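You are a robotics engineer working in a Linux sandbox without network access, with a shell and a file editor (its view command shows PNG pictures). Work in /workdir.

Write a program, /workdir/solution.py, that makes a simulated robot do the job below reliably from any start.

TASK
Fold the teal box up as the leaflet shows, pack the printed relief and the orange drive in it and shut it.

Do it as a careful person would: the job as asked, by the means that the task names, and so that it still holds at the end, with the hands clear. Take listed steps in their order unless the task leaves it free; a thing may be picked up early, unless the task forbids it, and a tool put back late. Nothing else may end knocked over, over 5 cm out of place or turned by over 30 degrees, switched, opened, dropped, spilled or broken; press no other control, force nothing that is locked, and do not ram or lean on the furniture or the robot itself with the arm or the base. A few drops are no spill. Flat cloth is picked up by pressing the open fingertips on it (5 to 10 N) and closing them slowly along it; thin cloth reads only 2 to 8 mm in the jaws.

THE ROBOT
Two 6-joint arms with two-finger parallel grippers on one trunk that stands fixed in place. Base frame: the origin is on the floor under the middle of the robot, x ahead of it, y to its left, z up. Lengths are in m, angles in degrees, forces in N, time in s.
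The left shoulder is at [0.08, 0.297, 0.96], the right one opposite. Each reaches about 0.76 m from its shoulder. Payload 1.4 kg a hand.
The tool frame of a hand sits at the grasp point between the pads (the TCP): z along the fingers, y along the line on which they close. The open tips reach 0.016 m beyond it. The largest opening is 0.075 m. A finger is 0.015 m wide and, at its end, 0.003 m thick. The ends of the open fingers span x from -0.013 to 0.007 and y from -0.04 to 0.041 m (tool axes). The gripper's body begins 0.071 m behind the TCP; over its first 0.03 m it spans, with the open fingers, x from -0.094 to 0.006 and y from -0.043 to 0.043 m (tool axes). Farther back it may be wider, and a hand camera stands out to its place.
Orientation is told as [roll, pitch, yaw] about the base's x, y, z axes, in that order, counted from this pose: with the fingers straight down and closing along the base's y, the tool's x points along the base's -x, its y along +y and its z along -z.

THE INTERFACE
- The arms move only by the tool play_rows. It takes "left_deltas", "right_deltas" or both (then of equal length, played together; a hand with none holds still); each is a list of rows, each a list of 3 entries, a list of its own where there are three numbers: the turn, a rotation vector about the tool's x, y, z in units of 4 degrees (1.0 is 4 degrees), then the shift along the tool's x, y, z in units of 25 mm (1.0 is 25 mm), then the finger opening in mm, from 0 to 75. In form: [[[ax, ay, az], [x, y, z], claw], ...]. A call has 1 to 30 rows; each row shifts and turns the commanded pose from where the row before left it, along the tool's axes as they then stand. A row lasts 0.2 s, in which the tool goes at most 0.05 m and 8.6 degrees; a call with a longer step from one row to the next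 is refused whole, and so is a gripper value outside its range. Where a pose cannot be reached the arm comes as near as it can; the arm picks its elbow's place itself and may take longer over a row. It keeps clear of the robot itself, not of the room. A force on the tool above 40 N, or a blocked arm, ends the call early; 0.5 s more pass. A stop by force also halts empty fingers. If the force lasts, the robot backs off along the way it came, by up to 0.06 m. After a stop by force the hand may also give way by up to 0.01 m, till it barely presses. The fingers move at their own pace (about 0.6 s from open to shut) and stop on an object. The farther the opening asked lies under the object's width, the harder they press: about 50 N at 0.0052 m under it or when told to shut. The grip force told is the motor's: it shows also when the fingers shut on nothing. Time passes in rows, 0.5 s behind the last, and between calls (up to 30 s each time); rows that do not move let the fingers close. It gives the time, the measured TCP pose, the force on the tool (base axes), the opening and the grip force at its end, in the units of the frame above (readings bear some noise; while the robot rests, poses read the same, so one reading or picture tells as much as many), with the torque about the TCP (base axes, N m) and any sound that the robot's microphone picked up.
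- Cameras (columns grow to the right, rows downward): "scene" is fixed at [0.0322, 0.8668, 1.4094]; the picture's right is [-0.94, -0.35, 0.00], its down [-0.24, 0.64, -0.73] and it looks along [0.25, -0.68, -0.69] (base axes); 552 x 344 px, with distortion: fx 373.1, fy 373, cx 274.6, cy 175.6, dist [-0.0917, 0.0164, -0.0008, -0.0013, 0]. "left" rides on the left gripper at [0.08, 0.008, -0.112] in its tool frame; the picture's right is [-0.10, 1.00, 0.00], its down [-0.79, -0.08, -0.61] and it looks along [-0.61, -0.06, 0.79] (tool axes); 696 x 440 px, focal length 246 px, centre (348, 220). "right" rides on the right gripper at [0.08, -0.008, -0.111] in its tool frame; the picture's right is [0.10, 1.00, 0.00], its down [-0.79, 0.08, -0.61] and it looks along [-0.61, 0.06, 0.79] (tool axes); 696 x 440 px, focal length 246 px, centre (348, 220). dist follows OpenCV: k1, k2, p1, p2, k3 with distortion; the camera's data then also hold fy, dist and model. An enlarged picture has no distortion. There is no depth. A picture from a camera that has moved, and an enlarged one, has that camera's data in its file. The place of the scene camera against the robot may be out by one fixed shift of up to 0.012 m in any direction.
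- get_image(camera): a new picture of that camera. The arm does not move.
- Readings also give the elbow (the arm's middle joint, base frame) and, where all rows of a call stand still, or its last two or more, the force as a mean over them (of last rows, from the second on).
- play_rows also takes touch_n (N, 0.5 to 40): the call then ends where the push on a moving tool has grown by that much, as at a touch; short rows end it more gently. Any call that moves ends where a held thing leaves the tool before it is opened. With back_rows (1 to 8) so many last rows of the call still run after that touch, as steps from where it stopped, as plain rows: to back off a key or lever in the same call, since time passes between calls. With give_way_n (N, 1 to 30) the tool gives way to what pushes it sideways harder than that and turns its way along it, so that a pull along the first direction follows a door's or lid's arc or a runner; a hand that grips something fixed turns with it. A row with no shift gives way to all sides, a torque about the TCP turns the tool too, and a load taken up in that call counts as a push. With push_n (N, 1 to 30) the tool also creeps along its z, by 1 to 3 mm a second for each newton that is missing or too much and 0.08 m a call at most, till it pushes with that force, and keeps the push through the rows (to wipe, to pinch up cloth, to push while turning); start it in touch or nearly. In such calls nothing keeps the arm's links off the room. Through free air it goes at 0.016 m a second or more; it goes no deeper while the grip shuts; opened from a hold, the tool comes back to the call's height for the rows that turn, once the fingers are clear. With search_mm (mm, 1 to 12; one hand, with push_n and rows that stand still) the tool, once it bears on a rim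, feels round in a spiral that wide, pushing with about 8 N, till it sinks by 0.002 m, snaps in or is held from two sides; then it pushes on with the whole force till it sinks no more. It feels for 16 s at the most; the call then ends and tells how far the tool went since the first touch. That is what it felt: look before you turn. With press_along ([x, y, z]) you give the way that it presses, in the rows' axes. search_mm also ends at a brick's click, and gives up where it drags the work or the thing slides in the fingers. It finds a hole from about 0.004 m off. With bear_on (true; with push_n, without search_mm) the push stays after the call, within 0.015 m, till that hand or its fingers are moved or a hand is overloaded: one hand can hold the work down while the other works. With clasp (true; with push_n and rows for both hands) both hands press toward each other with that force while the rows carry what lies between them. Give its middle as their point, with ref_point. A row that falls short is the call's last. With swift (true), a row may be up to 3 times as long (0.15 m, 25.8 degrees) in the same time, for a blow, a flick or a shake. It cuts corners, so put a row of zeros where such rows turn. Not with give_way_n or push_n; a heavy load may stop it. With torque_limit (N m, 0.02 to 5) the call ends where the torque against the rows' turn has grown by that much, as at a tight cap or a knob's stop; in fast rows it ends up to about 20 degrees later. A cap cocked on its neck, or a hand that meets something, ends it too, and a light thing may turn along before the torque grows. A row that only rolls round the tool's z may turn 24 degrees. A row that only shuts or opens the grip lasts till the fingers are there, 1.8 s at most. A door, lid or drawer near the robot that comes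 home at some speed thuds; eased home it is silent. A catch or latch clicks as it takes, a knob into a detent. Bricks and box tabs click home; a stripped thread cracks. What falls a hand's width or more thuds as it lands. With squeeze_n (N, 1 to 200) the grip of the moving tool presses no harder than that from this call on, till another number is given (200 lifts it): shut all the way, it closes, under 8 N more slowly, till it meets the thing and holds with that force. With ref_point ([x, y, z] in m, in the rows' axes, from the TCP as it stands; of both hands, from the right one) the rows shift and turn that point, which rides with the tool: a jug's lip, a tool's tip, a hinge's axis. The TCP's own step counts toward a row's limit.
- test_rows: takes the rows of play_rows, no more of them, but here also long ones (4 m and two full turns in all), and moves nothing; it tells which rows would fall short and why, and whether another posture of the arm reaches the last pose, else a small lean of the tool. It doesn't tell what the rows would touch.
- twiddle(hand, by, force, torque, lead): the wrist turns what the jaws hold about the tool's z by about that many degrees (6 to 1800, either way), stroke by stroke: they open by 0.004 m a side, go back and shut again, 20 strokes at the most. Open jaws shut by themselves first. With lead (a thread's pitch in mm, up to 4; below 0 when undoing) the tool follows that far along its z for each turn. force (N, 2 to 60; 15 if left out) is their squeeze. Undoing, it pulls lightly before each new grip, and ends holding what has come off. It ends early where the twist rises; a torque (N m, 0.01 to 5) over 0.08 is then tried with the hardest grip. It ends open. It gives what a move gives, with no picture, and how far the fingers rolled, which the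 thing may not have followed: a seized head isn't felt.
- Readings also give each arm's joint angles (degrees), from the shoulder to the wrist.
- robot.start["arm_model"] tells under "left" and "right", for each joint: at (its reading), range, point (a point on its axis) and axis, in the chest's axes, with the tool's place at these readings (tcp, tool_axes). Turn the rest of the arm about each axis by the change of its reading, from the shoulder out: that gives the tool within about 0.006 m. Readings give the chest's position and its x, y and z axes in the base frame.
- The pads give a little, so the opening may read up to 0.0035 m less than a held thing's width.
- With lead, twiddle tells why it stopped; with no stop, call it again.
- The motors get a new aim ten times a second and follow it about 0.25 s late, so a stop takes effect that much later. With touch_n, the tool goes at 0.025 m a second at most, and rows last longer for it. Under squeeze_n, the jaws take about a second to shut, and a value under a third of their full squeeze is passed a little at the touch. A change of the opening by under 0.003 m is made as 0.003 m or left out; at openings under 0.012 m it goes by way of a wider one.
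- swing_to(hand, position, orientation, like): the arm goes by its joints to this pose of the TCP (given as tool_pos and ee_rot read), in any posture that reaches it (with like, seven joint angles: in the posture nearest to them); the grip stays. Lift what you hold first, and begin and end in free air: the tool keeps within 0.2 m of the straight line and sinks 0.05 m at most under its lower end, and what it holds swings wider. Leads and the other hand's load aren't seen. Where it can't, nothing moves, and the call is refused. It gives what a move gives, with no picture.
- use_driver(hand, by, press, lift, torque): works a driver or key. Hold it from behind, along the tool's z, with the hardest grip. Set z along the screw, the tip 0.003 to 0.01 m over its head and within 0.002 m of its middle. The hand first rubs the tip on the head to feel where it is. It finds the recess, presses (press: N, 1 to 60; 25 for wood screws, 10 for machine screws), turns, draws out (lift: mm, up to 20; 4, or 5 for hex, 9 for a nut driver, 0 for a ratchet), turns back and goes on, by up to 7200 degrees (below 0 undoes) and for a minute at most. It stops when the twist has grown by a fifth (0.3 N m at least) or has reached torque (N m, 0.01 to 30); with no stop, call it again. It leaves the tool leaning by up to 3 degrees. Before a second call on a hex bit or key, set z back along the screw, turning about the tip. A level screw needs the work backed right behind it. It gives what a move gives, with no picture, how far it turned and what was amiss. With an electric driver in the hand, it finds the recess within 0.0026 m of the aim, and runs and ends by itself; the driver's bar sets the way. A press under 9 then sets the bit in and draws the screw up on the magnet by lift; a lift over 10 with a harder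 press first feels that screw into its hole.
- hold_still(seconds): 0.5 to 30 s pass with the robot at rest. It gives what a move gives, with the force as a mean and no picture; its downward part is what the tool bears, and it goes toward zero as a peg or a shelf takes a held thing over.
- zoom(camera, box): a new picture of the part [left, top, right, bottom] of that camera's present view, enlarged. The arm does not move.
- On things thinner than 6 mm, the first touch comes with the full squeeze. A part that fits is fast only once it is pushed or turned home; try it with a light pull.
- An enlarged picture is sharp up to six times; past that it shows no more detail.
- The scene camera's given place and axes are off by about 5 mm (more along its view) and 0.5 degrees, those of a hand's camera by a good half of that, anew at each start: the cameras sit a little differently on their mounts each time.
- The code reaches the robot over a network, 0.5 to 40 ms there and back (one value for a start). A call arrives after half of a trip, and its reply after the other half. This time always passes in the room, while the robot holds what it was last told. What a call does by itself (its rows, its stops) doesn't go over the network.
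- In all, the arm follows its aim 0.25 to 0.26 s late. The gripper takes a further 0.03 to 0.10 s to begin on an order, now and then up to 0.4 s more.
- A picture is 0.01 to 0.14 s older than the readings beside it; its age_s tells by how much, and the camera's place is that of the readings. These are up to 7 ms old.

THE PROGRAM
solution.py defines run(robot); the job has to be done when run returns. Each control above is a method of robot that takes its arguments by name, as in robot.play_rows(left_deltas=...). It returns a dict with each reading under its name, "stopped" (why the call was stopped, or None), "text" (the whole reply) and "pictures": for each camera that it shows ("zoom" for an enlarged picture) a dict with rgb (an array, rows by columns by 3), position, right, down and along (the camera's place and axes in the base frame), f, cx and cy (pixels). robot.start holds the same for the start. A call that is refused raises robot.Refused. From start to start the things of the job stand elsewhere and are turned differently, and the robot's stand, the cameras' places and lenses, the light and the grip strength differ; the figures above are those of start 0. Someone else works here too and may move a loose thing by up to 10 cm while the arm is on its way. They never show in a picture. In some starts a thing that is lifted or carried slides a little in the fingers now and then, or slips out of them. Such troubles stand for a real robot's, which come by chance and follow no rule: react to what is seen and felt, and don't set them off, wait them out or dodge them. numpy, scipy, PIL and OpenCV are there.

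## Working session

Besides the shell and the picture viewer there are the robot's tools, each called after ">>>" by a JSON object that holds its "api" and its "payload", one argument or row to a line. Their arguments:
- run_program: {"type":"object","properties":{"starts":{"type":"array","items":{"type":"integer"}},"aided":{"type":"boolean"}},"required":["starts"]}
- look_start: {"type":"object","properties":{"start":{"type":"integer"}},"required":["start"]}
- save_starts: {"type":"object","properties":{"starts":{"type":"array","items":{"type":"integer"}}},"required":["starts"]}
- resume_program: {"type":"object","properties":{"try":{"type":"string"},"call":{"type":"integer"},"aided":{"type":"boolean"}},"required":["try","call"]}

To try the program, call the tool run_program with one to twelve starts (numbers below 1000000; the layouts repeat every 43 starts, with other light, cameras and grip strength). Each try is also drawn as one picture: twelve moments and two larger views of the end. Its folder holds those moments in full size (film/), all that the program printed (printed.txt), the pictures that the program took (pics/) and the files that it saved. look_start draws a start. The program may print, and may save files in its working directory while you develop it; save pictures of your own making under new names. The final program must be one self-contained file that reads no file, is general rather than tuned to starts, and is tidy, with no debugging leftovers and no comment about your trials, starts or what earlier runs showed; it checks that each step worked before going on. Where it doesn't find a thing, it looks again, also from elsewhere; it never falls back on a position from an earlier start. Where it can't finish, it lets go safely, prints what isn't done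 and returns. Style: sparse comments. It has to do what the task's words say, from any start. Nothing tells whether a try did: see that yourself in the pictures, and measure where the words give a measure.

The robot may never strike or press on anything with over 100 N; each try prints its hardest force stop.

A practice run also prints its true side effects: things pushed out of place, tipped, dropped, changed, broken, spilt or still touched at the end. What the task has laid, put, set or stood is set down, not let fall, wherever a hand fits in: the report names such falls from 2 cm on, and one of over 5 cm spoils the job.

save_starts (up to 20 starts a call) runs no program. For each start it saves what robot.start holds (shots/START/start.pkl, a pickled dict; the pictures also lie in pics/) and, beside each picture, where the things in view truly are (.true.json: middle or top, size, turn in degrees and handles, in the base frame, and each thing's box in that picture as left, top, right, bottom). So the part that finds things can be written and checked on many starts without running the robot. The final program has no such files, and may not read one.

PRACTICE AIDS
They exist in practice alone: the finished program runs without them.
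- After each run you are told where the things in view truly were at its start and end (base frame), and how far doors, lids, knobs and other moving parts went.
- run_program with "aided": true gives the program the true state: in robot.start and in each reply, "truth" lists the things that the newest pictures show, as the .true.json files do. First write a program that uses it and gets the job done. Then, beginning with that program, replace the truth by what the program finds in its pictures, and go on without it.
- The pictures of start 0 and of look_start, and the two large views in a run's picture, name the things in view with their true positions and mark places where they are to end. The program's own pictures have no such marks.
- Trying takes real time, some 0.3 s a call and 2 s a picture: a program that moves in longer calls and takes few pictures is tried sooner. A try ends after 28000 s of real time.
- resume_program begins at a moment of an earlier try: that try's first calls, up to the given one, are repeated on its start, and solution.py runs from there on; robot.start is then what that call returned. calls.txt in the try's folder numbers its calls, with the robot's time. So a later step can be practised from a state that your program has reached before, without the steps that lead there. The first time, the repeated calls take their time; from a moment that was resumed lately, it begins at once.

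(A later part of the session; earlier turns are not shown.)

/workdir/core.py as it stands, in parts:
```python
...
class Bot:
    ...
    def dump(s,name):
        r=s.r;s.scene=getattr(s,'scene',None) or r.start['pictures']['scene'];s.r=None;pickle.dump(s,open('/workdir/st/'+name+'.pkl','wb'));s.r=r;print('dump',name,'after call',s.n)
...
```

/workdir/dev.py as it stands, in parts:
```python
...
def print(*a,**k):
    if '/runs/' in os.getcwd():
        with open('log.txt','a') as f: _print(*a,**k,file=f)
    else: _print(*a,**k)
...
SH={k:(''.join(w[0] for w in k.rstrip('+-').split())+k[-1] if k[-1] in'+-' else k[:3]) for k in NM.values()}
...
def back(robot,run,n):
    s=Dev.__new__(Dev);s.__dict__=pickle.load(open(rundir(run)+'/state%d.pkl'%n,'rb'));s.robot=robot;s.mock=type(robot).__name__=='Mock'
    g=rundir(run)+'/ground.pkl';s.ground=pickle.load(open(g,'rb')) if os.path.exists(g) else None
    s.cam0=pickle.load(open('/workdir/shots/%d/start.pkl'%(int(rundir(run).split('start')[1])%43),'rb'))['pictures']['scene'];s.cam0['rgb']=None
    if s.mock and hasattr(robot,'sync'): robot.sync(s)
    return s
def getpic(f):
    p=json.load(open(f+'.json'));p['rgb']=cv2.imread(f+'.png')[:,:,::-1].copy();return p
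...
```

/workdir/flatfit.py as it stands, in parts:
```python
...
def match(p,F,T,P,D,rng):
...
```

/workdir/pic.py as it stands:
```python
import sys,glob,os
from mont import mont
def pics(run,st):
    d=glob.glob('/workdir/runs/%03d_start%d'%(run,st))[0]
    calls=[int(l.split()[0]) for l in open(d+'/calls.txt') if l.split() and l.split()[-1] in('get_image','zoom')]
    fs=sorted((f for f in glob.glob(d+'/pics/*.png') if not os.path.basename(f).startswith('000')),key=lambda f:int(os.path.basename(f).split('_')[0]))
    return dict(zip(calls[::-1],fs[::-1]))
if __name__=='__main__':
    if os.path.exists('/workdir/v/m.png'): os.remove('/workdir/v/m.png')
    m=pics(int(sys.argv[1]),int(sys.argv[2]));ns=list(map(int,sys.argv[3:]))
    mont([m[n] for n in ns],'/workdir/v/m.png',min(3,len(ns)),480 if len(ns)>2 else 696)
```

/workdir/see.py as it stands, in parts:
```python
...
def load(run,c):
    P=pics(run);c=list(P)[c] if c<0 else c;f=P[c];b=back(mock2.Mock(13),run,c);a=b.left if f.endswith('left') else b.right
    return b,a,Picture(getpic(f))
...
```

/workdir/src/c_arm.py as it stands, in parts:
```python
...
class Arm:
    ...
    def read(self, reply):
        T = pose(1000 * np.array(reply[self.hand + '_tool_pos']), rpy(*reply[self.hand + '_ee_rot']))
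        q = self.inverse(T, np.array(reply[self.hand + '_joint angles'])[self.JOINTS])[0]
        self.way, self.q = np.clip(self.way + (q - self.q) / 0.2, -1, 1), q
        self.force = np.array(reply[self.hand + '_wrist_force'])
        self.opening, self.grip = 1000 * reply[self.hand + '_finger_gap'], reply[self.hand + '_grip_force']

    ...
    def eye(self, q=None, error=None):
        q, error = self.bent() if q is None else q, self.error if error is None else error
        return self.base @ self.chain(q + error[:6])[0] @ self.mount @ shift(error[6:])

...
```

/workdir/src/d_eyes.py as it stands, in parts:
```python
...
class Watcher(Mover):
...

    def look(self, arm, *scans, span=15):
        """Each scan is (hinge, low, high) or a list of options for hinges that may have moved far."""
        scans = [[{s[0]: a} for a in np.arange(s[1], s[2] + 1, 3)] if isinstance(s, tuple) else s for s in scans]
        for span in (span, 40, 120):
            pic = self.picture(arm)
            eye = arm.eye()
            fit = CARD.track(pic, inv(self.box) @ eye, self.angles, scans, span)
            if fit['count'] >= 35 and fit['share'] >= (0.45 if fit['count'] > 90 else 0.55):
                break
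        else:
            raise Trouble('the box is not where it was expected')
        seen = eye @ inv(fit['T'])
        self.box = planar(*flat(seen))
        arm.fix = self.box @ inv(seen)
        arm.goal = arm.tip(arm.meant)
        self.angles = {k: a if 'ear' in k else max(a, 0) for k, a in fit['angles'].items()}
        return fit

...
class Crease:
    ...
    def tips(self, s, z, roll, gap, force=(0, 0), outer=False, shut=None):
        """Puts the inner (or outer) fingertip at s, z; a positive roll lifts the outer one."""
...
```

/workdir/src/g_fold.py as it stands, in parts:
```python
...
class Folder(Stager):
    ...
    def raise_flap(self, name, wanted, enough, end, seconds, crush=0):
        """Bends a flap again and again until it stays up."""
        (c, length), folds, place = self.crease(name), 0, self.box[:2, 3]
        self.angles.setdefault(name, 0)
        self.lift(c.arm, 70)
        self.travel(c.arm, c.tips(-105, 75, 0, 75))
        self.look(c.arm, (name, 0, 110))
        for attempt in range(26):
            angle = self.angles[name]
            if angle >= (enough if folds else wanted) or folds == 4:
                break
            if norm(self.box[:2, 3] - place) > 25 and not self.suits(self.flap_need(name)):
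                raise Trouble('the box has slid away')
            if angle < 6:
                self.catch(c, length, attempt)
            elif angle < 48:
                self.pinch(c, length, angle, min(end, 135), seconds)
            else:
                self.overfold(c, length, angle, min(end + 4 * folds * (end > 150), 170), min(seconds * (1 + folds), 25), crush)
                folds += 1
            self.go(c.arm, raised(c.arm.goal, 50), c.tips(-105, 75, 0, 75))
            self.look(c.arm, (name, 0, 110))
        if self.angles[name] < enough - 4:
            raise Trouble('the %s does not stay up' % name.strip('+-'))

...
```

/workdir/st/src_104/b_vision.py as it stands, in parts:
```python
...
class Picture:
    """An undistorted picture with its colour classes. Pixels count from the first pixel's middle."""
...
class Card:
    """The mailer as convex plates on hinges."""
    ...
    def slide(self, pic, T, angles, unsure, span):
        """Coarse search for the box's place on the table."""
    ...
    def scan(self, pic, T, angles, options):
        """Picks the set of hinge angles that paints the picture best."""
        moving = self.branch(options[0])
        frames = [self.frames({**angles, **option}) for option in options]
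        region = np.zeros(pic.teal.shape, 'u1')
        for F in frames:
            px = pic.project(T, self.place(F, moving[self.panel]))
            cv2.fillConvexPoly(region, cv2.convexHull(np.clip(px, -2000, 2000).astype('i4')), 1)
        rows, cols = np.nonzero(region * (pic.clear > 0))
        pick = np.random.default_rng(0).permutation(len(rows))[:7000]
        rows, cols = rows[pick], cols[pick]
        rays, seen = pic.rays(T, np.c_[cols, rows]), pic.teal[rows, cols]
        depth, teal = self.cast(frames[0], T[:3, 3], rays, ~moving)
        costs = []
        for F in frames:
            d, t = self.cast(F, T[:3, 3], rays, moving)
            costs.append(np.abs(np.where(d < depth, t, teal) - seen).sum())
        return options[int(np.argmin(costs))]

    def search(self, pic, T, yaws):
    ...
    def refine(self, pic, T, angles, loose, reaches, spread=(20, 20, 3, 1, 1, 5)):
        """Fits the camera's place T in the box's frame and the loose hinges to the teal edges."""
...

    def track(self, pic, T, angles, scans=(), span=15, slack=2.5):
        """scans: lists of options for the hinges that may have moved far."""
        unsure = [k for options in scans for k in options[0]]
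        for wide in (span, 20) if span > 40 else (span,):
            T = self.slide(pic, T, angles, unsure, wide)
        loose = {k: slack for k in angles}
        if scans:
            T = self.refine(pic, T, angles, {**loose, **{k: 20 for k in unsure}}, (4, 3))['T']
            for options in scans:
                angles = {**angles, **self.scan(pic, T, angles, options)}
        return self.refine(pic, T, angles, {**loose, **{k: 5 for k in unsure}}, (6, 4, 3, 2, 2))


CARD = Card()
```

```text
truly, at the start (base frame, m): teal box middle [0.447, -0.016, 0.741], turned -27.0 degrees; printed relief middle [0.389, -0.267, 0.752], turned 79.0 degrees; teal box inside top [0.448, -0.014, 0.743], turned -27.0 degrees; orange drive middle [0.628, -0.201, 0.749], turned -34.0 degrees; teal box inner wall middle [0.376, -0.157, 0.741], turned to 0.0 degrees (shut 90.0, open 0.0); teal box wall top middle [0.387, -0.135, 0.741], turned to -0.0 degrees (shut 90.0, open 0.0); teal box front wall middle [0.398, -0.113, 0.741], turned to -0.0 degrees (shut 90.0, open 0.0); teal box left front ear middle [0.306, -0.068, 0.741], turned to -0.0 degrees (shut 90.0, open 0.0); teal box right front ear middle [0.489, -0.161, 0.741], turned to -0.0 degrees (shut 90.0, open 0.0); teal box left lid wing middle [0.46, 0.217, 0.741], turned to 0.0 degrees (shut 90.0, open 0.0); teal box left side middle [0.355, 0.03, 0.741], turned to 0.0 degrees (shut 90.0, open 0.0); teal box right side middle [0.539, -0.062, 0.741], turned to 0.0 degrees (shut 90.0, open 0.0); teal box left back ear middle [0.404, 0.126, 0.741], turned to 0.0 degrees (shut 90.0, open 0.0); teal box lid flap middle [0.587, 0.261, 0.741], turned to 0.0 degrees (shut 90.0, open 0.0); teal box lid middle [0.542, 0.173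, 0.741], turned to 0.0 degrees (shut 90.0, open 0.0); teal box back wall middle [0.496, 0.081, 0.741], turned to -0.0 degrees (shut 90.0, open 0.0)
truly, at the end (base frame, m): teal box middle [0.429, 0.141, 0.741], turned 9.0 degrees; printed relief middle [0.389, -0.267, 0.752], turned 79.0 degrees; teal box inside top [0.429, 0.143, 0.743], turned 9.0 degrees; orange drive middle [0.628, -0.201, 0.749], turned -34.0 degrees; teal box right side middle [0.517, 0.154, 0.762], turned to 69.2 degrees (shut 90.0, open 0.0); teal box right back ear middle [0.501, 0.261, 0.762], turned to 0.9 degrees (shut 90.0, open 0.0); teal box back wall middle [0.413, 0.248, 0.741], turned to 0.2 degrees (shut 90.0, open 0.0); teal box right front ear middle [0.533, 0.045, 0.762], turned to 0.2 degrees (shut 90.0, open 0.0); teal box front wall middle [0.445, 0.034, 0.742], turned to 0.7 degrees (shut 90.0, open 0.0); teal box left side middle [0.327, 0.126, 0.742], turned to 0.1 degrees (shut 90.0, open 0.0); teal box wall top middle [0.449, 0.009, 0.742], turned to -0.1 degrees (shut 90.0, open 0.0); teal box right lid wing middle [0.49, 0.367, 0.742], turned to 0.6 degrees (shut 90.0, open 0.0); teal box left back ear middle [0.311, 0.232, 0.742], turned to 0.2 degrees (shut 90.0, open 0.0); teal box lid middle [0.398, 0.35, 0.742], turned to -0.2 degrees (shut 90.0, open 0.0); teal box inner wall middle [0.452, -0.015, 0.742], turned to -0.0 degrees (shut 90.0, open 0.0); teal box left front ear middle [0.344, 0.017, 0.742], turned to 0.4 degrees (shut 90.0, open 0.0)
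truly, parts that move: teal box inner wall turns from 90 (shut) to 0 (open) degrees: 0 at the start, 0 to 0 on the way, -0 at the end; teal box wall top turns from 90 (shut) to 0 (open) degrees: -0 at the start, -0.1 to -0 on the way, -0.1 at the end; teal box front wall turns from 90 (shut) to 0 (open) degrees: -0 at the start, -0 to 1.1 on the way, 0.7 at the end; teal box left front ear turns from 90 (shut) to 0 (open) degrees: -0 at the start, -0 to 0.5 on the way, 0.4 at the end; teal box right front ear turns from 90 (shut) to 0 (open) degrees: -0 at the start, -0 to 0.2 on the way, 0.2 at the end; teal box left lid wing turns from 90 (shut) to 0 (open) degrees: 0 at the start, -0.1 to 0.1 on the way, 0.1 at the end; teal box left side turns from 90 (shut) to 0 (open) degrees: 0 at the start, 0 to 0.2 on the way, 0.1 at the end; teal box right side turns from 90 (shut) to 0 (open) degrees: 0 at the start, 0 to 85.2 on the way, 69.2 at the end
Trouble: a move was cut short: stopped in row 7 (left hand): the force on the tool passed its limit
Trouble: the side does not stay up
Trouble: the side does not stay up
Trouble: the side does not stay up
QUIT
```

```bash
cd /workdir; for s in 7 11 10; do echo == $s; sed -n '/>> raise_flap side+/,+22p' runs/105_start$s/log.txt | cut -c1-120 | head -23; done
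```

```text
== 7
113 >> raise_flap side+ t=164
117 look l 129 0.80 [374.4 135.3  -4.6] [-18.6  -0.7   0.4] s+=50/0
121 overfold in [-39.7  -0.4] out [-15.8  12. ] F [ 2.3 -1.7 13.7] gap 26.9 0 
126 look l 123 0.83 [375.3 135.9  -4.8] [-17.7   0.9   0.2] s+=54/0
130 overfold in [-42.6  -0.6] out [-16.6  12.8] F [ 1.7 -0.9 14.2] gap 29.3 0 
135 look l 123 0.85 [376.9 135.   -4.7] [-18.1   0.    0.3] s+=54/0
139 overfold in [-42.9  -0.7] out [-17.1  12.8] F [ 1.1 -0.9 16.1] gap 29.2 0 
144 look l 121 0.82 [377.6 135.1  -4.8] [-18.4   0.1   0.2] s+=53/0
150 overfold in [-43.3  -0.2] out [-15.4  14.5] F [ 3.1 -1.1 15.5] gap 31.6 0 
155 look l 122 0.82 [378.5 134.7  -4.9] [-18.5   0.7   0.1] s+=54/0
Trouble: the side does not stay up
155 >> recover t=296
164 look l 224 0.79 [378.6 133.6  -4.7] [-18.4  -0.4   0.3] s+=74/0
164 >> fold_sides t=311
165 >> raise_flap side+ t=312
169 look l 128 0.79 [378.2 134.8  -4.9] [-18.8   0.8   0.1] s+=49/0
175 overfold in [-41.4  -0.7] out [-17.  12.] F [ 1.6 -0.5 15.2] gap 27.5 0 
180 look l 124 0.84 [379.9 134.5  -5. ] [-18.1   0.5   0. ] s+=54/0
186 overfold in [-42.9  -0.1] out [-16.9  13.6] F [ 2.7 -0.5 14.4] gap 29.4 0 
191 look l 123 0.84 [380.5 134.   -5. ] [-18.5  -0.   -0. ] s+=54/0
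196 overfold in [-43.2   0.3] out [-15.   15.4] F [ 2.2 -0.1 14.3] gap 32.0 0 
201 look l 131 0.88 [381.4 134.1  -5. ] [-18.6   0.1   0. ] s+=54/0
206 overfold in [-41.4  -0.3] out [-15.4  13.2] F [ 1.8 -1.  14.6] gap 29.3 0 
== 11
62 >> raise_flap side+ t=79
66 look l 155 0.94 [387.9 144.3  -0.3] [ 0.9 -2.7 -0.3] s+=1/0
70 sq in [-15.6   2.7] out [43.1  0.8] F [ 5.8 -0.9 22.6] gap 58.7 12 
71 roll in [-14.2   3.8] out [24.3 20.1] F [ 2.9 -0.2 12.9] gap 41.8 0 s+=10
75 look l 157 0.99 [387.5 144.2  -0.4] [ 0.5 -2.8 -0.4] s+=10/10
78 sq in [-25.6   2.7] out [43.8  2. ] F [-1.3 -0.5 21.7] gap 69.4 3 
79 roll in [-27.4   3. ] out [25.3 30.6] F [ 1.8  0.  17.6] gap 59.5 0 s+=57
84 look l 138 0.95 [388.1 144.7  -0.3] [ 1.1 -2.3 -0.3] s+=23/28
87 sq in [-27.4   3. ] out [38.3  2.3] F [-0.1 -0.1 21.8] gap 65.7 9 s+=29
88 roll in [-30.7   3. ] out [15.4 27.1] F [ 0.5 -0.3 20.2] gap 52.0 0 s+=78
93 look l 163 0.98 [387.5 144.9  -0.4] [ 0.5 -2.1 -0.4] s+=15/41
96 sq in [-27.2   3.5] out [34.6  1.5] F [-0.1  0.  23.1] gap 61.9 1 s+=41
97 roll in [-27.9   3.5] out [18.6 28.1] F [ 1.1  0.3 17.6] gap 52.6 4 s+=75
102 look l 150 0.92 [386.6 141.8  -0.3] [-0.4 -4.2 -0.3] s+=16/42
105 sq in [-26.    4.3] out [34.4  2.8] F [-0.2 -1.  23.7] gap 60.4 0 s+=42
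106 roll in [-28.1   3.2] out [18.4 27.8] F [ 0.6 -0.8 19.2] gap 52.6 2 s+=72
111 look l 153 0.99 [385.6 144.3  -0.4] [ 0.6 -1.7 -0.4] s+=13/42
114 sq in [-25.6   3.3] out [34.7  1.9] F [ 0.8 -1.3 23.5] gap 60.3 1 s+=41
115 roll in [-27.7   3.1] out [19.4 27.9] F [-0.1 -0.5 19.8] gap 53.2 0 s+=72
120 look l 151 0.93 [385.8 141.2  -0.3] [ 0.8 -4.8 -0.3] s+=16/42
125 sq in [-27.1   4.5] out [34.8  2.8] F [ 0.6 -0.4 23.5] gap 61.9 1 s+=41
126 roll in [-28.2   2.7] out [17.7 27.1] F [ 0.8  0.  19.3] gap 52.0 0 s+=77
131 look l 149 0.93 [386.2 141.3  -0.3] [ 0.2 -4.7 -0.3] s+=13/43
== 10
64 >> raise_flap side+ t=85
68 look l 192 1.00 [393.  139.7   2.4] [ 2.  -0.3 -0.6] s+=1/-0
74 sq in [-16.3   2.2] out [43.8  0.4] F [ 4.   0.7 22.4] gap 60.1 15 
75 roll in [-15.1   4.5] out [24.5 21.3] F [ 2.2  0.7 15.6] gap 43.0 0 s+=6
79 look l 189 0.98 [394.4 139.    2.5] [ 2.4 -0.  -0.5] s+=7/6
83 sq in [-27.4   4.2] out [44.3  3.2] F [-1.2  1.3 22.7] gap 71.7 5 
84 STOP stopped in row 7 (left hand): the force on the tool passed its limit at 40 N (the readings are from after the st
Trouble: a move was cut short: stopped in row 7 (left hand): the force on the tool passed its limit at 40 N (the reading
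84 >> recover t=112
94 look l 262 0.96 [392.8 139.1   2.7] [ 1.8  0.1 -0.3] 
94 >> fold_sides t=128
95 >> raise_flap side+ t=129
99 look l 188 0.98 [393.5 139.    2.5] [ 2.5 -0.  -0.5] s+=11/10
102 sq in [-21.2   3.5] out [43.5  2.7] F [-2.4 -0.2 22.5] gap 64.7 13 s+=11
103 roll in [-25.9   2.6] out [23.1 28.5] F [ 0.7 -0.8 20.3] gap 55.4 0 s+=54
108 look l 189 0.98 [393.  138.7   2.4] [ 2.  -0.3 -0.6] s+=22/26
113 sq in [-24.7   3.3] out [39.6  2.3] F [-1.   0.4 23.7] gap 64.3 12 s+=28
114 roll in [-30.2   2.4] out [16.4 26.7] F [-1.   0.2 20.1] gap 52.6 0 s+=73
119 look l 195 0.98 [392.4 138.2   2.4] [ 1.4 -0.8 -0.6] s+=16/38
122 sq in [-26.2   3.6] out [36.   1.6] F [ 0.2  0.1 22.6] gap 62.2 1 s+=38
123 roll in [-28.3   2.8] out [18.7 26.8] F [ 0.   0.7 20.9] gap 52.8 0 s+=77
128 look l 185 1.00 [392.8 138.7   2.4] [ 1.8 -0.3 -0.6] s+=14/42
133 sq in [-24.    4.1] out [36.8  2.2] F [-0.5  0.  23.3] gap 60.8 1 s+=42
```

```bash
cd /workdir; cat > errs.py <<'E'
import re,glob,sys,collections,os
for run in sys.argv[1:]:
  E=collections.defaultdict(list)
  for d in sorted(glob.glob('runs/%s_*'%run)):
    f=d+'/log.txt' if os.path.exists(d+'/log.txt') else d+'/printed.txt';cur=None
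    for l in open(f):
        g=re.match(r'\d+ >> (\w+) (\S+)',l)
        if g: cur=g[2] if g[1]=='raise_flap' else None
        g=re.match(r'(\d+) look l .*\] (\S+)=(-?\d+)/(-?\d+)',l)
        if g and cur: E[cur].append((int(d.split('start')[1]),int(g[1]),int(g[3]),int(g[4])))
  for k,v in E.items():
    bad=[x for x in v if abs(x[2]-x[3])>6]
    print(run,k,len(v),'bad',len(bad),' '.join('%d@%d:%d/%d'%x for x in bad[:12]))
E
python3 errs.py 099 104 105 | cut -c1-260
```

```text
099 side+ 23 bad 0 
099 side- 19 bad 0 
099 top 31 bad 2 10@384:81/74 13@318:89/82
099 wing+ 5 bad 1 5@413:16/9
099 wing- 8 bad 2 5@447:14/0 5@457:14/1
099 flap 4 bad 0 
104 side+ 81 bad 11 7@162:11/0 7@179:17/0 7@217:18/0 7@225:22/0 7@243:19/2 7@253:23/2 7@262:23/2 7@271:22/2 7@279:23/2 7@288:22/2 7@297:21/2
104 side- 37 bad 0 
104 top 47 bad 11 17@348:46/39 17@359:85/76 18@260:45/38 18@271:87/78 2@259:29/22 2@269:35/27 2@279:43/34 2@289:81/71 20@360:47/40 20@371:84/76 3@270:78/70
104 wing+ 22 bad 0 
104 wing- 23 bad 1 18@383:14/0
104 flap 16 bad 0 
105 side+ 656 bad 514 0@105:20/30 0@116:17/39 10@119:16/38 10@128:14/42 10@139:13/42 10@150:13/42 10@161:14/42 10@172:15/42 10@182:13/42 10@193:14/42 10@204:13/42 10@215:13/42
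105 side- 58 bad 7 0@178:25/32 0@189:40/47 18@651:23/35 20@594:24/31 24@200:29/40 4@1071:0/88 4@1082:6/87
105 top 70 bad 14 0@347:36/24 0@368:82/73 14@932:39/32 20@790:30/22 20@802:38/28 20@814:78/67 24@363:32/23 8@386:13/2 8@397:16/3 8@408:19/6 8@419:19/7 8@430:19/7
105 wing+ 55 bad 0 
105 wing- 20 bad 0 
105 flap 10 bad 1 0@573:9/16
```

```bash
cd /workdir; python3 - <<'E'
def sub(f,a,b):
    s=open('src/'+f).read();assert s.count(a)==1,(f,a,s.count(a));open('src/'+f,'w').write(s.replace(a,b))
s=open('src/g_fold.py').read();open('src/g_fold.py','w').write(s.replace('c.tips(-105, 75, 0, 75)','c.tips(-35, 75, 0, 75)'))
sub('b_vision.py','''        """Picks the set of hinge angles that paints the picture best."""''','''        """The few distinct sets of hinge angles that paint the picture best."""''')
sub('b_vision.py','''        return options[int(np.argmin(costs))]
''','''        picks = []
        for option in (options[i] for i in np.argsort(costs)):
            if len(picks) < 4 and all(max(abs(option[k] - pick[k]) for k in option) > 10 for pick in picks):
                picks.append(option)
        return picks
''')
s=open('src/b_vision.py').read();i=s.index('    def track(');j=s.index('CARD = Card()')
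s=s[:i]+'''    def track(self, pic, T, angles, options=({},), span=15):
        """options: the possible angles of the hinges that may have moved far."""
        for wide in (span, 20) if span > 40 else (span,):
            T = self.slide(pic, T, angles, options[0], wide)
        loose = dict.fromkeys(angles, 2.5)
        if options[0]:
            T = self.refine(pic, T, angles, {**loose, **dict.fromkeys(options[0], 20)}, (4, 3))['T']
            options = self.scan(pic, T, angles, options)
        fits = [self.refine(pic, T, {**angles, **option}, {**loose, **dict.fromkeys(option, 5)}, (6, 4, 3, 2, 2)) for option in options]
        self.fits = fits
        return max(fits, key=lambda fit: fit['share'] - 0.02 * fits.index(fit))


'''+s[j:]
s=s.replace("max(fits, key=lambda fit: fit['share'] - 0.02 * fits.index(fit))","fits[np.argmax([fit['share'] - 0.02 * rank for rank, fit in enumerate(fits)])]")
open('src/b_vision.py','w').write(s)
sub('d_eyes.py','''    def look(self, arm, *scans, span=15):
        """Each scan is (hinge, low, high) or a list of options for hinges that may have moved far."""
        scans = [[{s[0]: a} for a in np.arange(s[1], s[2] + 1, 3)] if isinstance(s, tuple) else s for s in scans]
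''','''    def look(self, arm, options=({},), span=15):
        """options: (hinge, low, high), or a list of possible angles for the hinges that may have moved far."""
        if len(options) == 3:
            options = [{options[0]: a} for a in np.arange(options[1], options[2] + 1, 3)]
''')
sub('d_eyes.py',"self.angles, scans, span)","self.angles, options, span)")
E
cat > t_look.py <<'E'
from dev import *
from pic import pics
import re
from multiprocessing import Pool
class R: start={}
LONG={v:k for k,v in SH.items()}
def jobs(runs):
  for run in runs:
    for d in sorted(glob.glob('runs/%s_*'%run)):
        f=d+'/log.txt' if os.path.exists(d+'/log.txt') else d+'/printed.txt';cur=None;key=(int(run),int(d.split('start')[1]));m=pics(*key)
        for l in open(f):
            g=re.match(r'\d+ >> (\w+) (\S+)',l)
            if g: cur=g[2] if g[1]=='raise_flap' else 'ear' if g[1]=='tuck_ears' else None
            g=re.match(r'(\d+) look [lr] .*\] (\S+)=(-?\d+)/(-?\d+)',l)
            if g and cur and int(g[1]) in m: yield key,int(g[1]),LONG[g[2]],int(g[3]),int(g[4]),m[int(g[1])]
def one(j):
    key,n,name,old,true,f=j;b=back(R,key,n-1);b1=back(R,key,n);a=b1.left if 'left' in f else b1.right;pic=Picture(getpic(f[:-4]));t=time.process_time()
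    fit=CARD.track(pic,inv(b.box)@a.eye(),b.angles,[{name:x} for x in np.arange(0,121 if 'ear' in name else 111,3)])
    return key,n,name,old,true,[(f['angles'][name],f['count'],f['share'],f['sd'][name]) for f in CARD.fits],fit['angles'][name],time.process_time()-t
if __name__=='__main__':
    with Pool(2) as p: res=p.map(one,list(jobs(sys.argv[1:])))
    pickle.dump(res,open('v/looks.pkl','wb'))
    print(len(res),'cpu',np.mean([r[-1] for r in res]),'old bad',sum(abs(r[3]-r[4])>6 for r in res),'new bad',sum(abs(max(r[6],0)-r[4])>6 for r in res))
    for r in res:
        if abs(max(r[6],0)-r[4])>6: print(*r[:5],' | '.join('%.0f %d %.2f'%x[:3] for x in r[5]))
E
OMP_NUM_THREADS=1 OPENBLAS_NUM_THREADS=1 timeout 550 python3 t_look.py 104 099
```

```text
356 cpu 0.18185486705056172 old bad 28 new bad 19
(104, 0) 57 side+ 0 0 86 35 0.16 | 108 26 0.07 | 94 30 0.08 | 72 15 0.06
(104, 0) 137 side- 1 0 12 1 0.01 | 24 0 0.00 | 0 1 0.01 | 36 1 0.01
(104, 17) 348 top 46 39 46 228 0.85 | 44 225 0.85 | -11 191 0.72 | 48 230 0.87
(104, 17) 359 top 85 76 85 199 0.77 | 84 210 0.77 | 102 170 0.50 | 64 167 0.63
(104, 17) 504 wing- 1 1 1 114 0.90 | 9 143 0.93 | 17 114 0.89 | 23 103 0.80
(104, 18) 260 top 45 38 45 214 0.76 | 43 237 0.74 | -11 177 0.63 | 40 230 0.72
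(104, 18) 271 top 87 78 87 211 0.67 | 99 180 0.45 | 77 182 0.57 | 63 181 0.57
(104, 2) 259 top 29 22 29 203 0.79 | 26 200 0.76 | 7 184 0.70 | 32 207 0.78
(104, 2) 269 top 35 27 35 215 0.81 | 32 220 0.77 | -1 192 0.70 | 5 192 0.70
(104, 2) 279 top 43 34 43 219 0.79 | 41 221 0.78 | -8 190 0.67 | 45 215 0.80
(104, 2) 289 top 81 71 81 197 0.74 | 80 192 0.71 | 82 193 0.74 | 108 151 0.44
(104, 2) 445 wing- 94 92 94 106 0.62 | 84 69 0.64 | 94 104 0.64 | 72 69 0.56
(104, 2) 456 flap 14 15 14 185 0.60 | 8 212 0.63 | 17 188 0.61 | 20 188 0.61
(104, 20) 360 top 47 40 47 230 0.81 | 46 234 0.81 | -13 192 0.68 | 43 227 0.81
(104, 20) 371 top 84 76 84 200 0.73 | 83 199 0.71 | 96 172 0.42 | 108 168 0.48
(104, 3) 270 top 78 70 78 242 0.76 | 77 245 0.77 | 79 249 0.78 | 99 207 0.56
(99, 10) 384 top 81 74 81 198 0.78 | 82 198 0.78 | 80 203 0.78 | 102 160 0.49
(99, 13) 318 top 89 82 89 196 0.72 | 99 163 0.54 | 79 171 0.62 | 63 166 0.60
(99, 5) 290 top 86 80 86 187 0.68 | 94 159 0.39 | 108 155 0.44 | 77 160 0.57
```

```bash
cd /workdir; python3 - <<'E'
import pickle,numpy as np
res=pickle.load(open('v/looks.pkl','rb'))
for pen in (0,.01,.02,.03,.04,.05,.07,1):
  for first in (0,1):
    bad=0;e=[]
    for r in res:
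        if r[2]=='top' or r[1] in(57,137): continue
        k=np.argmax([x[2]-pen*(min(i,1) if first else i) for i,x in enumerate(r[5])]);d=max(r[5][k][0],0)-r[4];bad+=abs(d)>6;e.append(d)
    print(pen,first,bad,'%.2f'%np.std(e),end=' | ')
print()
for r in res:
    if r[0]==(104,7) and abs(r[3]-r[4])>6: print(*r[:5],' | '.join('%.0f %d %.2f'%x[:3] for x in r[5]))
E
```

```text
0 0 9 7.44 | 0 1 9 7.44 | 0.01 0 7 7.37 | 0.01 1 7 7.38 | 0.02 0 3 1.92 | 0.02 1 5 7.33 | 0.03 0 2 2.04 | 0.03 1 3 5.37 | 0.04 0 5 2.66 | 0.04 1 4 2.31 | 0.05 0 6 2.77 | 0.05 1 5 2.44 | 0.07 0 6 2.77 | 0.07 1 6 2.77 | 1 0 15 4.47 | 1 1 15 4.47 | 
(104, 7) 162 side+ 11 0 11 233 0.83 | -1 209 0.86 | 18 181 0.78 | 20 179 0.77
(104, 7) 179 side+ 17 0 17 176 0.77 | -0 203 0.84 | 20 174 0.76 | 22 172 0.75
(104, 7) 217 side+ 18 0 18 174 0.79 | -1 201 0.87 | 20 171 0.78 | 22 170 0.78
(104, 7) 225 side+ 22 0 22 160 0.76 | -1 182 0.85 | 1 190 0.86 | 23 161 0.76
(104, 7) 243 side+ 19 2 19 164 0.77 | -3 194 0.86 | 20 164 0.78 | 22 165 0.78
(104, 7) 253 side+ 23 2 23 159 0.76 | -3 181 0.87 | 1 178 0.85 | 25 160 0.77
(104, 7) 262 side+ 23 2 23 153 0.75 | -1 170 0.83 | 2 176 0.82 | 25 156 0.75
(104, 7) 271 side+ 22 2 22 145 0.73 | -1 168 0.84 | 2 178 0.85 | 24 157 0.79
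(104, 7) 279 side+ 23 2 23 161 0.77 | -2 171 0.81 | 2 182 0.83 | 25 155 0.75
(104, 7) 288 side+ 22 2 22 156 0.75 | 0 176 0.84 | 3 176 0.85 | 25 159 0.77
(104, 7) 297 side+ 21 2 21 151 0.76 | 0 172 0.86 | 3 181 0.86 | 23 149 0.74
```

```bash
cd /workdir; for s in 14 16 18 20 8; do echo "== $s"; sed -n '/>> raise_front/,/>> crease_lid/p' runs/105_start$s/log.txt | grep -v "STOP\|^[0-9]* \(170\|185\|200\|215\|228\) \| sq \|spy" | head -${N:-17} | cut -c1-135; done
```

```text
== 14
944 >> raise_front t=1485
952 roll in [-24.6   2.9] out [31.4 33. ] F [-0.8 -0.2 21.8] gap 63.6 0 fro=41 top=88
957 look l 242 0.86 [406.2 124.4   1.7] [ 17.2 -11.6  -1.3] fro=15/18 top=88/78 inn=0/5
964 roll in [-26.3   3.5] out [22.9 29.7] F [-1.5  0.4 22.8] gap 55.8 0 fro=58
969 look l 302 0.81 [407.2 125.6   1.8] [ 18.2 -10.4  -1.2] fro=34/30 top=78/79 inn=0/5
976 roll in [-32.4   2.8] out [16.6 21.8] F [-0.9 -0.3 21.4] gap 52.6 0 fe-=92 fro=80 top=72 s+=81 fe+=94
981 look l 272 0.77 [407.7 125.9   1.7] [ 18.7 -10.1  -1.3] fro=44/42 top=74/72
988 roll in [-37.2   3.1] out [ 4.8 19. ] F [-1.2  1.  21.8] gap 44.9 5 s-=75 fe-=133 fro=98 top=64 s+=78 fe+=143
993 look l 219 0.74 [408.  124.8   1.8] [ 18.  -10.2  -1.2] fro=58/56 top=65/63
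1001 look r 89 0.83 [408.1 131.1   1.9] [18.1 -3.9 -1.1] 
1001 >> roll_over t=1572
1004 up in [-38.8  84.2] out [ 4.7 23.2] F [-2.6 -6.  -0.1] gap 74.9 0 fe-=106 fro=88 top=62 fe+=104
1007 144.35639032832682 in [-26.9  71.4] out [ 2.5 30.1] F [ 1.2 -1.3 -0.8] gap 50.7 0 s-=78 fro=91 top=60
1022 low in [-25.7   2.3] out [4.7 3.2] F [-1.4 -4.4  8. ] gap 30.4 0 fro=88 inn=59
1023 clamp in [-18.5   3. ] out [-9.5  3. ] F [0.7 0.8 2.7] gap 9.0 20 s-=88 top=74 s+=88 inn=106
1024 SOUND click, click
1026 look r 163 0.88 [406.5 140.1   2.3] [17.5 -5.9 -0.7] fro=88/89 top=83/82 inn=96/97
== 16
752 >> raise_front t=1254
760 roll in [-24.2   3.4] out [29.4 31.7] F [ 1.6 -2.5 21. ] gap 60.6 2 fro=43 top=91
765 look l 208 0.59 [368.2 154.9  -1.5] [-18.8  -0.1  -0.5] fro=26/21 top=80/80 fe+=94/88
772 roll in [-29.5   3.7] out [17.9 28.3] F [ 0.8 -2.7 19.6] gap 53.4 0 fro=78 top=73 fe-=98
777 look l 253 0.74 [368.4 155.7  -1.5] [-18.6   0.7  -0.5] fro=43/41 top=74/73 fe+=93/88
784 roll in [-38.5   3.1] out [ 3.7 17.9] F [ 1.2 -2.2 20.7] gap 44.7 2 fro=99 top=65 s+=76 fe+=146 s-=74 fe-=140
789 look l 231 0.86 [368.9 155.5  -1.6] [-18.1   0.5  -0.6] fro=58/57 top=66/65
795 look r 76 0.73 [367.4 150.3  -2.1] [-17.6  -0.7  -1.1] fe+=93/88
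795 >> roll_over t=1319
802 up in [-39.8  98.1] out [ 1.2 35.6] F [-0.6 -1.1 -0.7] gap 74.8 1 fro=86 top=62 fe+=102 fe-=103 bac=2
Trouble: the front wall does not stand up
802 >> recover t=1327
811 look l 245 0.85 [367.4 152.1  -1.4] [-17.6   1.1  -0.4] 
811 >> build_front t=1344
825 look l 246 0.84 [368.1 152.3  -1.5] [-16.9   1.3  -0.5] fro=58/57 top=43/64 inn=26/3 fe+=93/88
825 >> raise_front t=1364
831 look r 120 0.82 [369.3 150.7  -1.7] [-15.7  -0.3  -0.7] top=43/64 inn=26/3 fe+=93/88
== 18
983 >> raise_front t=1492
991 roll in [-25.1   3.3] out [28.1 29.9] F [ 1.  -0.7 21.6] gap 59.5 0 fro=43 top=89
996 look l 246 0.68 [391.8 183.8   9.3] [-13.2   2.8   0.3] fro=22/20 top=77/78
1004 roll in [-28.    3.3] out [20.4 28. ] F [ 0.6 -2.7 21.5] gap 54.4 0 fro=71
1009 look l 304 0.73 [391.8 184.3   9.2] [-13.2   3.3   0.2] fro=40/37 top=73/78
1015 roll in [-36.6   2.4] out [ 4.3 20.8] F [ 1.5 -6.1 21.3] gap 44.9 12 fro=93 fe-=120 top=71 fe+=156
1020 look l 258 0.87 [392.5 184.6   9.1] [-13.5   3.6   0.1] fro=53/53 top=69/71
1026 look r 85 0.89 [396.7 188.8   9.6] [-8.3 11.8  0.6] 
1026 >> roll_over t=1560
1032 up in [-38.4  81.6] out [ 6.  21.1] F [ -1.2 -11.5   3.4] gap 75.1 2 be+=86 fro=91 fe-=102 fe+=93
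1034 149.93300489036844 in [-29.3  58.2] out [ 4.7 21.7] F [  0.4 -12.    3.3] gap 50.0 3 top=74 fe+=98
1055 low in [-31.1 -12. ] out [ -0.5 -11.1] F [-0.4 -1.9  3.7] gap 30.6 4 inn=50
1056 clamp in [-28.7   8.8] out [-20.2   8.7] F [-0.1  0.4  2.8] gap 8.5 45 top=68 inn=112
1059 look r 154 0.83 [393.3 180.8   9.2] [-12.7   4.8   0.2] fro=54/54 top=72/68 inn=46/51
1059 >> roll_over t=1594
1067 up in [-45.9  90.6] out [ 0.7 37.8] F [ 0.4 -0.2 -1.6] gap 70.4 0 bac=2 s-=87 s+=89 fro=63 fe-=87 top=66 fe+=93 inn=50
Trouble: the front wall does not stand up
== 20
814 >> raise_front t=1287
822 roll in [-26.    3.2] out [23.  28.6] F [-0.3 -0.1 20.5] gap 55.2 0 fro=5 top=92
827 look l 253 0.83 [469.1 123.4  -7.5] [-0.9 -7.6 -0.5] fro=0/-0 top=79/67 inn=0/11
835 roll in [-25.2   3.6] out [26.  30.1] F [ 0.  -0.6 20. ] gap 57.7 6 fro=41 top=80 s+=85
840 look l 267 0.82 [468.3 128.5  -7.5] [-0.7 -7.5 -0.5] fro=14/20 top=85/68 inn=0/11
848 roll in [-26.4   3.3] out [24.4 29.9] F [-0.2 -0.4 21.6] gap 57.3 0 s-=84 fe-=84 fro=60 s+=84 fe+=84
853 look l 280 0.75 [469.7 127.2  -7.6] [ 0.7 -7.8 -0.6] fro=32/30 top=76/68 inn=0/11
860 roll in [-29.6   3.2] out [21.  22.5] F [ 1.  -1.4 19.9] gap 54.2 0 fe-=85 fro=67 fe+=85
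865 look l 281 0.78 [469.2 127.2  -7.6] [ 0.2 -7.8 -0.6] fro=39/35 top=72/68 inn=0/11
872 roll in [-35.6   3.1] out [ 9.7 20.1] F [ 1.1  0.  20.8] gap 48.4 0 fe-=90 fro=84 top=64 fe+=90
877 look l 264 0.87 [470.5 127.1  -7.6] [ 1.5 -6.9 -0.6] fro=49/47 top=71/64 inn=0/11
884 look r 94 0.69 [476.9 134.2  -7.1] [ 7.9  0.2 -0.1] top=71/64 inn=0/11
884 >> roll_over t=1391
890 up in [-39.9  78.8] out [ 5.7 19.3] F [ -2.2 -12.7   4.1] gap 75.0 0 fe-=100 fro=92 top=59 fe+=100
895 149.3903014653132 in [-30.4  77.9] out [-1.2 38.6] F [ 0.8  0.6 -2.5] gap 49.0 0 s-=86 fe-=87 fro=68 top=64 s+=86 fe+=87
914 low in [-36.   48.5] out [-2.4 44.5] F [-3.  -2.4 15. ] gap 33.8 15 s-=92 fe-=103 fro=72 top=70 inn=48 s+=92 fe+=103
915 clamp in [-27.6  48.7] out [-12.9  46.4] F [-3.8 -0.1  9.2] gap 14.9 58 fro=88 top=-9 inn=130
== 8
452 >> raise_front t=703
460 roll in [-23.3   3.9] out [28.7 31. ] F [-0.3 -1.6 22.1] gap 58.6 6 fro=36 top=14
465 look l 197 0.53 [393.9 139.1  -9.7] [-8.1 -1.9  0.3] fro=6/15 top=80/9 inn=0/68
473 roll in [-24.3   4.1] out [30.9 32. ] F [ 1.1 -1.9 21.1] gap 61.8 0 fe+=82 fro=54 inn=70
478 look l 186 0.69 [394.2 139.6  -9.6] [-7.8 -2.4  0.4] fro=14/27 top=88/9 inn=0/68
483 roll in [-27.    3.7] out [23.2 29.3] F [ 0.3 -1.5 23.9] gap 56.3 0 s+=80 fe+=85 fro=69 fe-=86
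488 look l 247 0.72 [394.6 140.3  -9.6] [-7.4 -1.7  0.4] fro=17/35 top=94/9 inn=0/68
495 roll in [-28.4   3.5] out [18.8 27.7] F [ 1.8 -0.7 24.4] gap 53.1 0 fe+=86 fro=76 s-=84 fe-=87
500 look l 246 0.72 [394.7 140.6  -9.7] [-7.3 -1.4  0.3] fro=30/41 top=85/9 inn=0/68
507 roll in [-32.3   3.7] out [16.5 21. ] F [ 0.5 -0.2 23.1] gap 51.8 0 fe+=87 fro=80 fe-=88
512 look l 251 0.67 [394.4 139.2  -9.7] [-7.6 -2.8  0.3] fro=37/44 top=79/9 inn=0/68
519 roll in [-35.4   3.7] out [ 1.9 22.1] F [-0.4 -0.9 24.4] gap 41.6 0 s+=76 fe+=145 fro=99 top=13 s-=73 fe-=134
524 look l 176 0.56 [398.3 142.8  -9.6] [-3.7  1.8  0.4] fro=45/57 top=82/9 s-=84/71 inn=0/65
Trouble: a move was cut short: stopped in row 9 (left hand): the force on the tool passed its limit at 40 N (the readings are from afte
530 >> recover t=815
540 look l 214 0.55 [395.9 140.   -9.6] [-6.1 -1.   0.4] fro=45/57 top=83/9 s-=83/71 inn=0/65
540 >> build_front t=829
```

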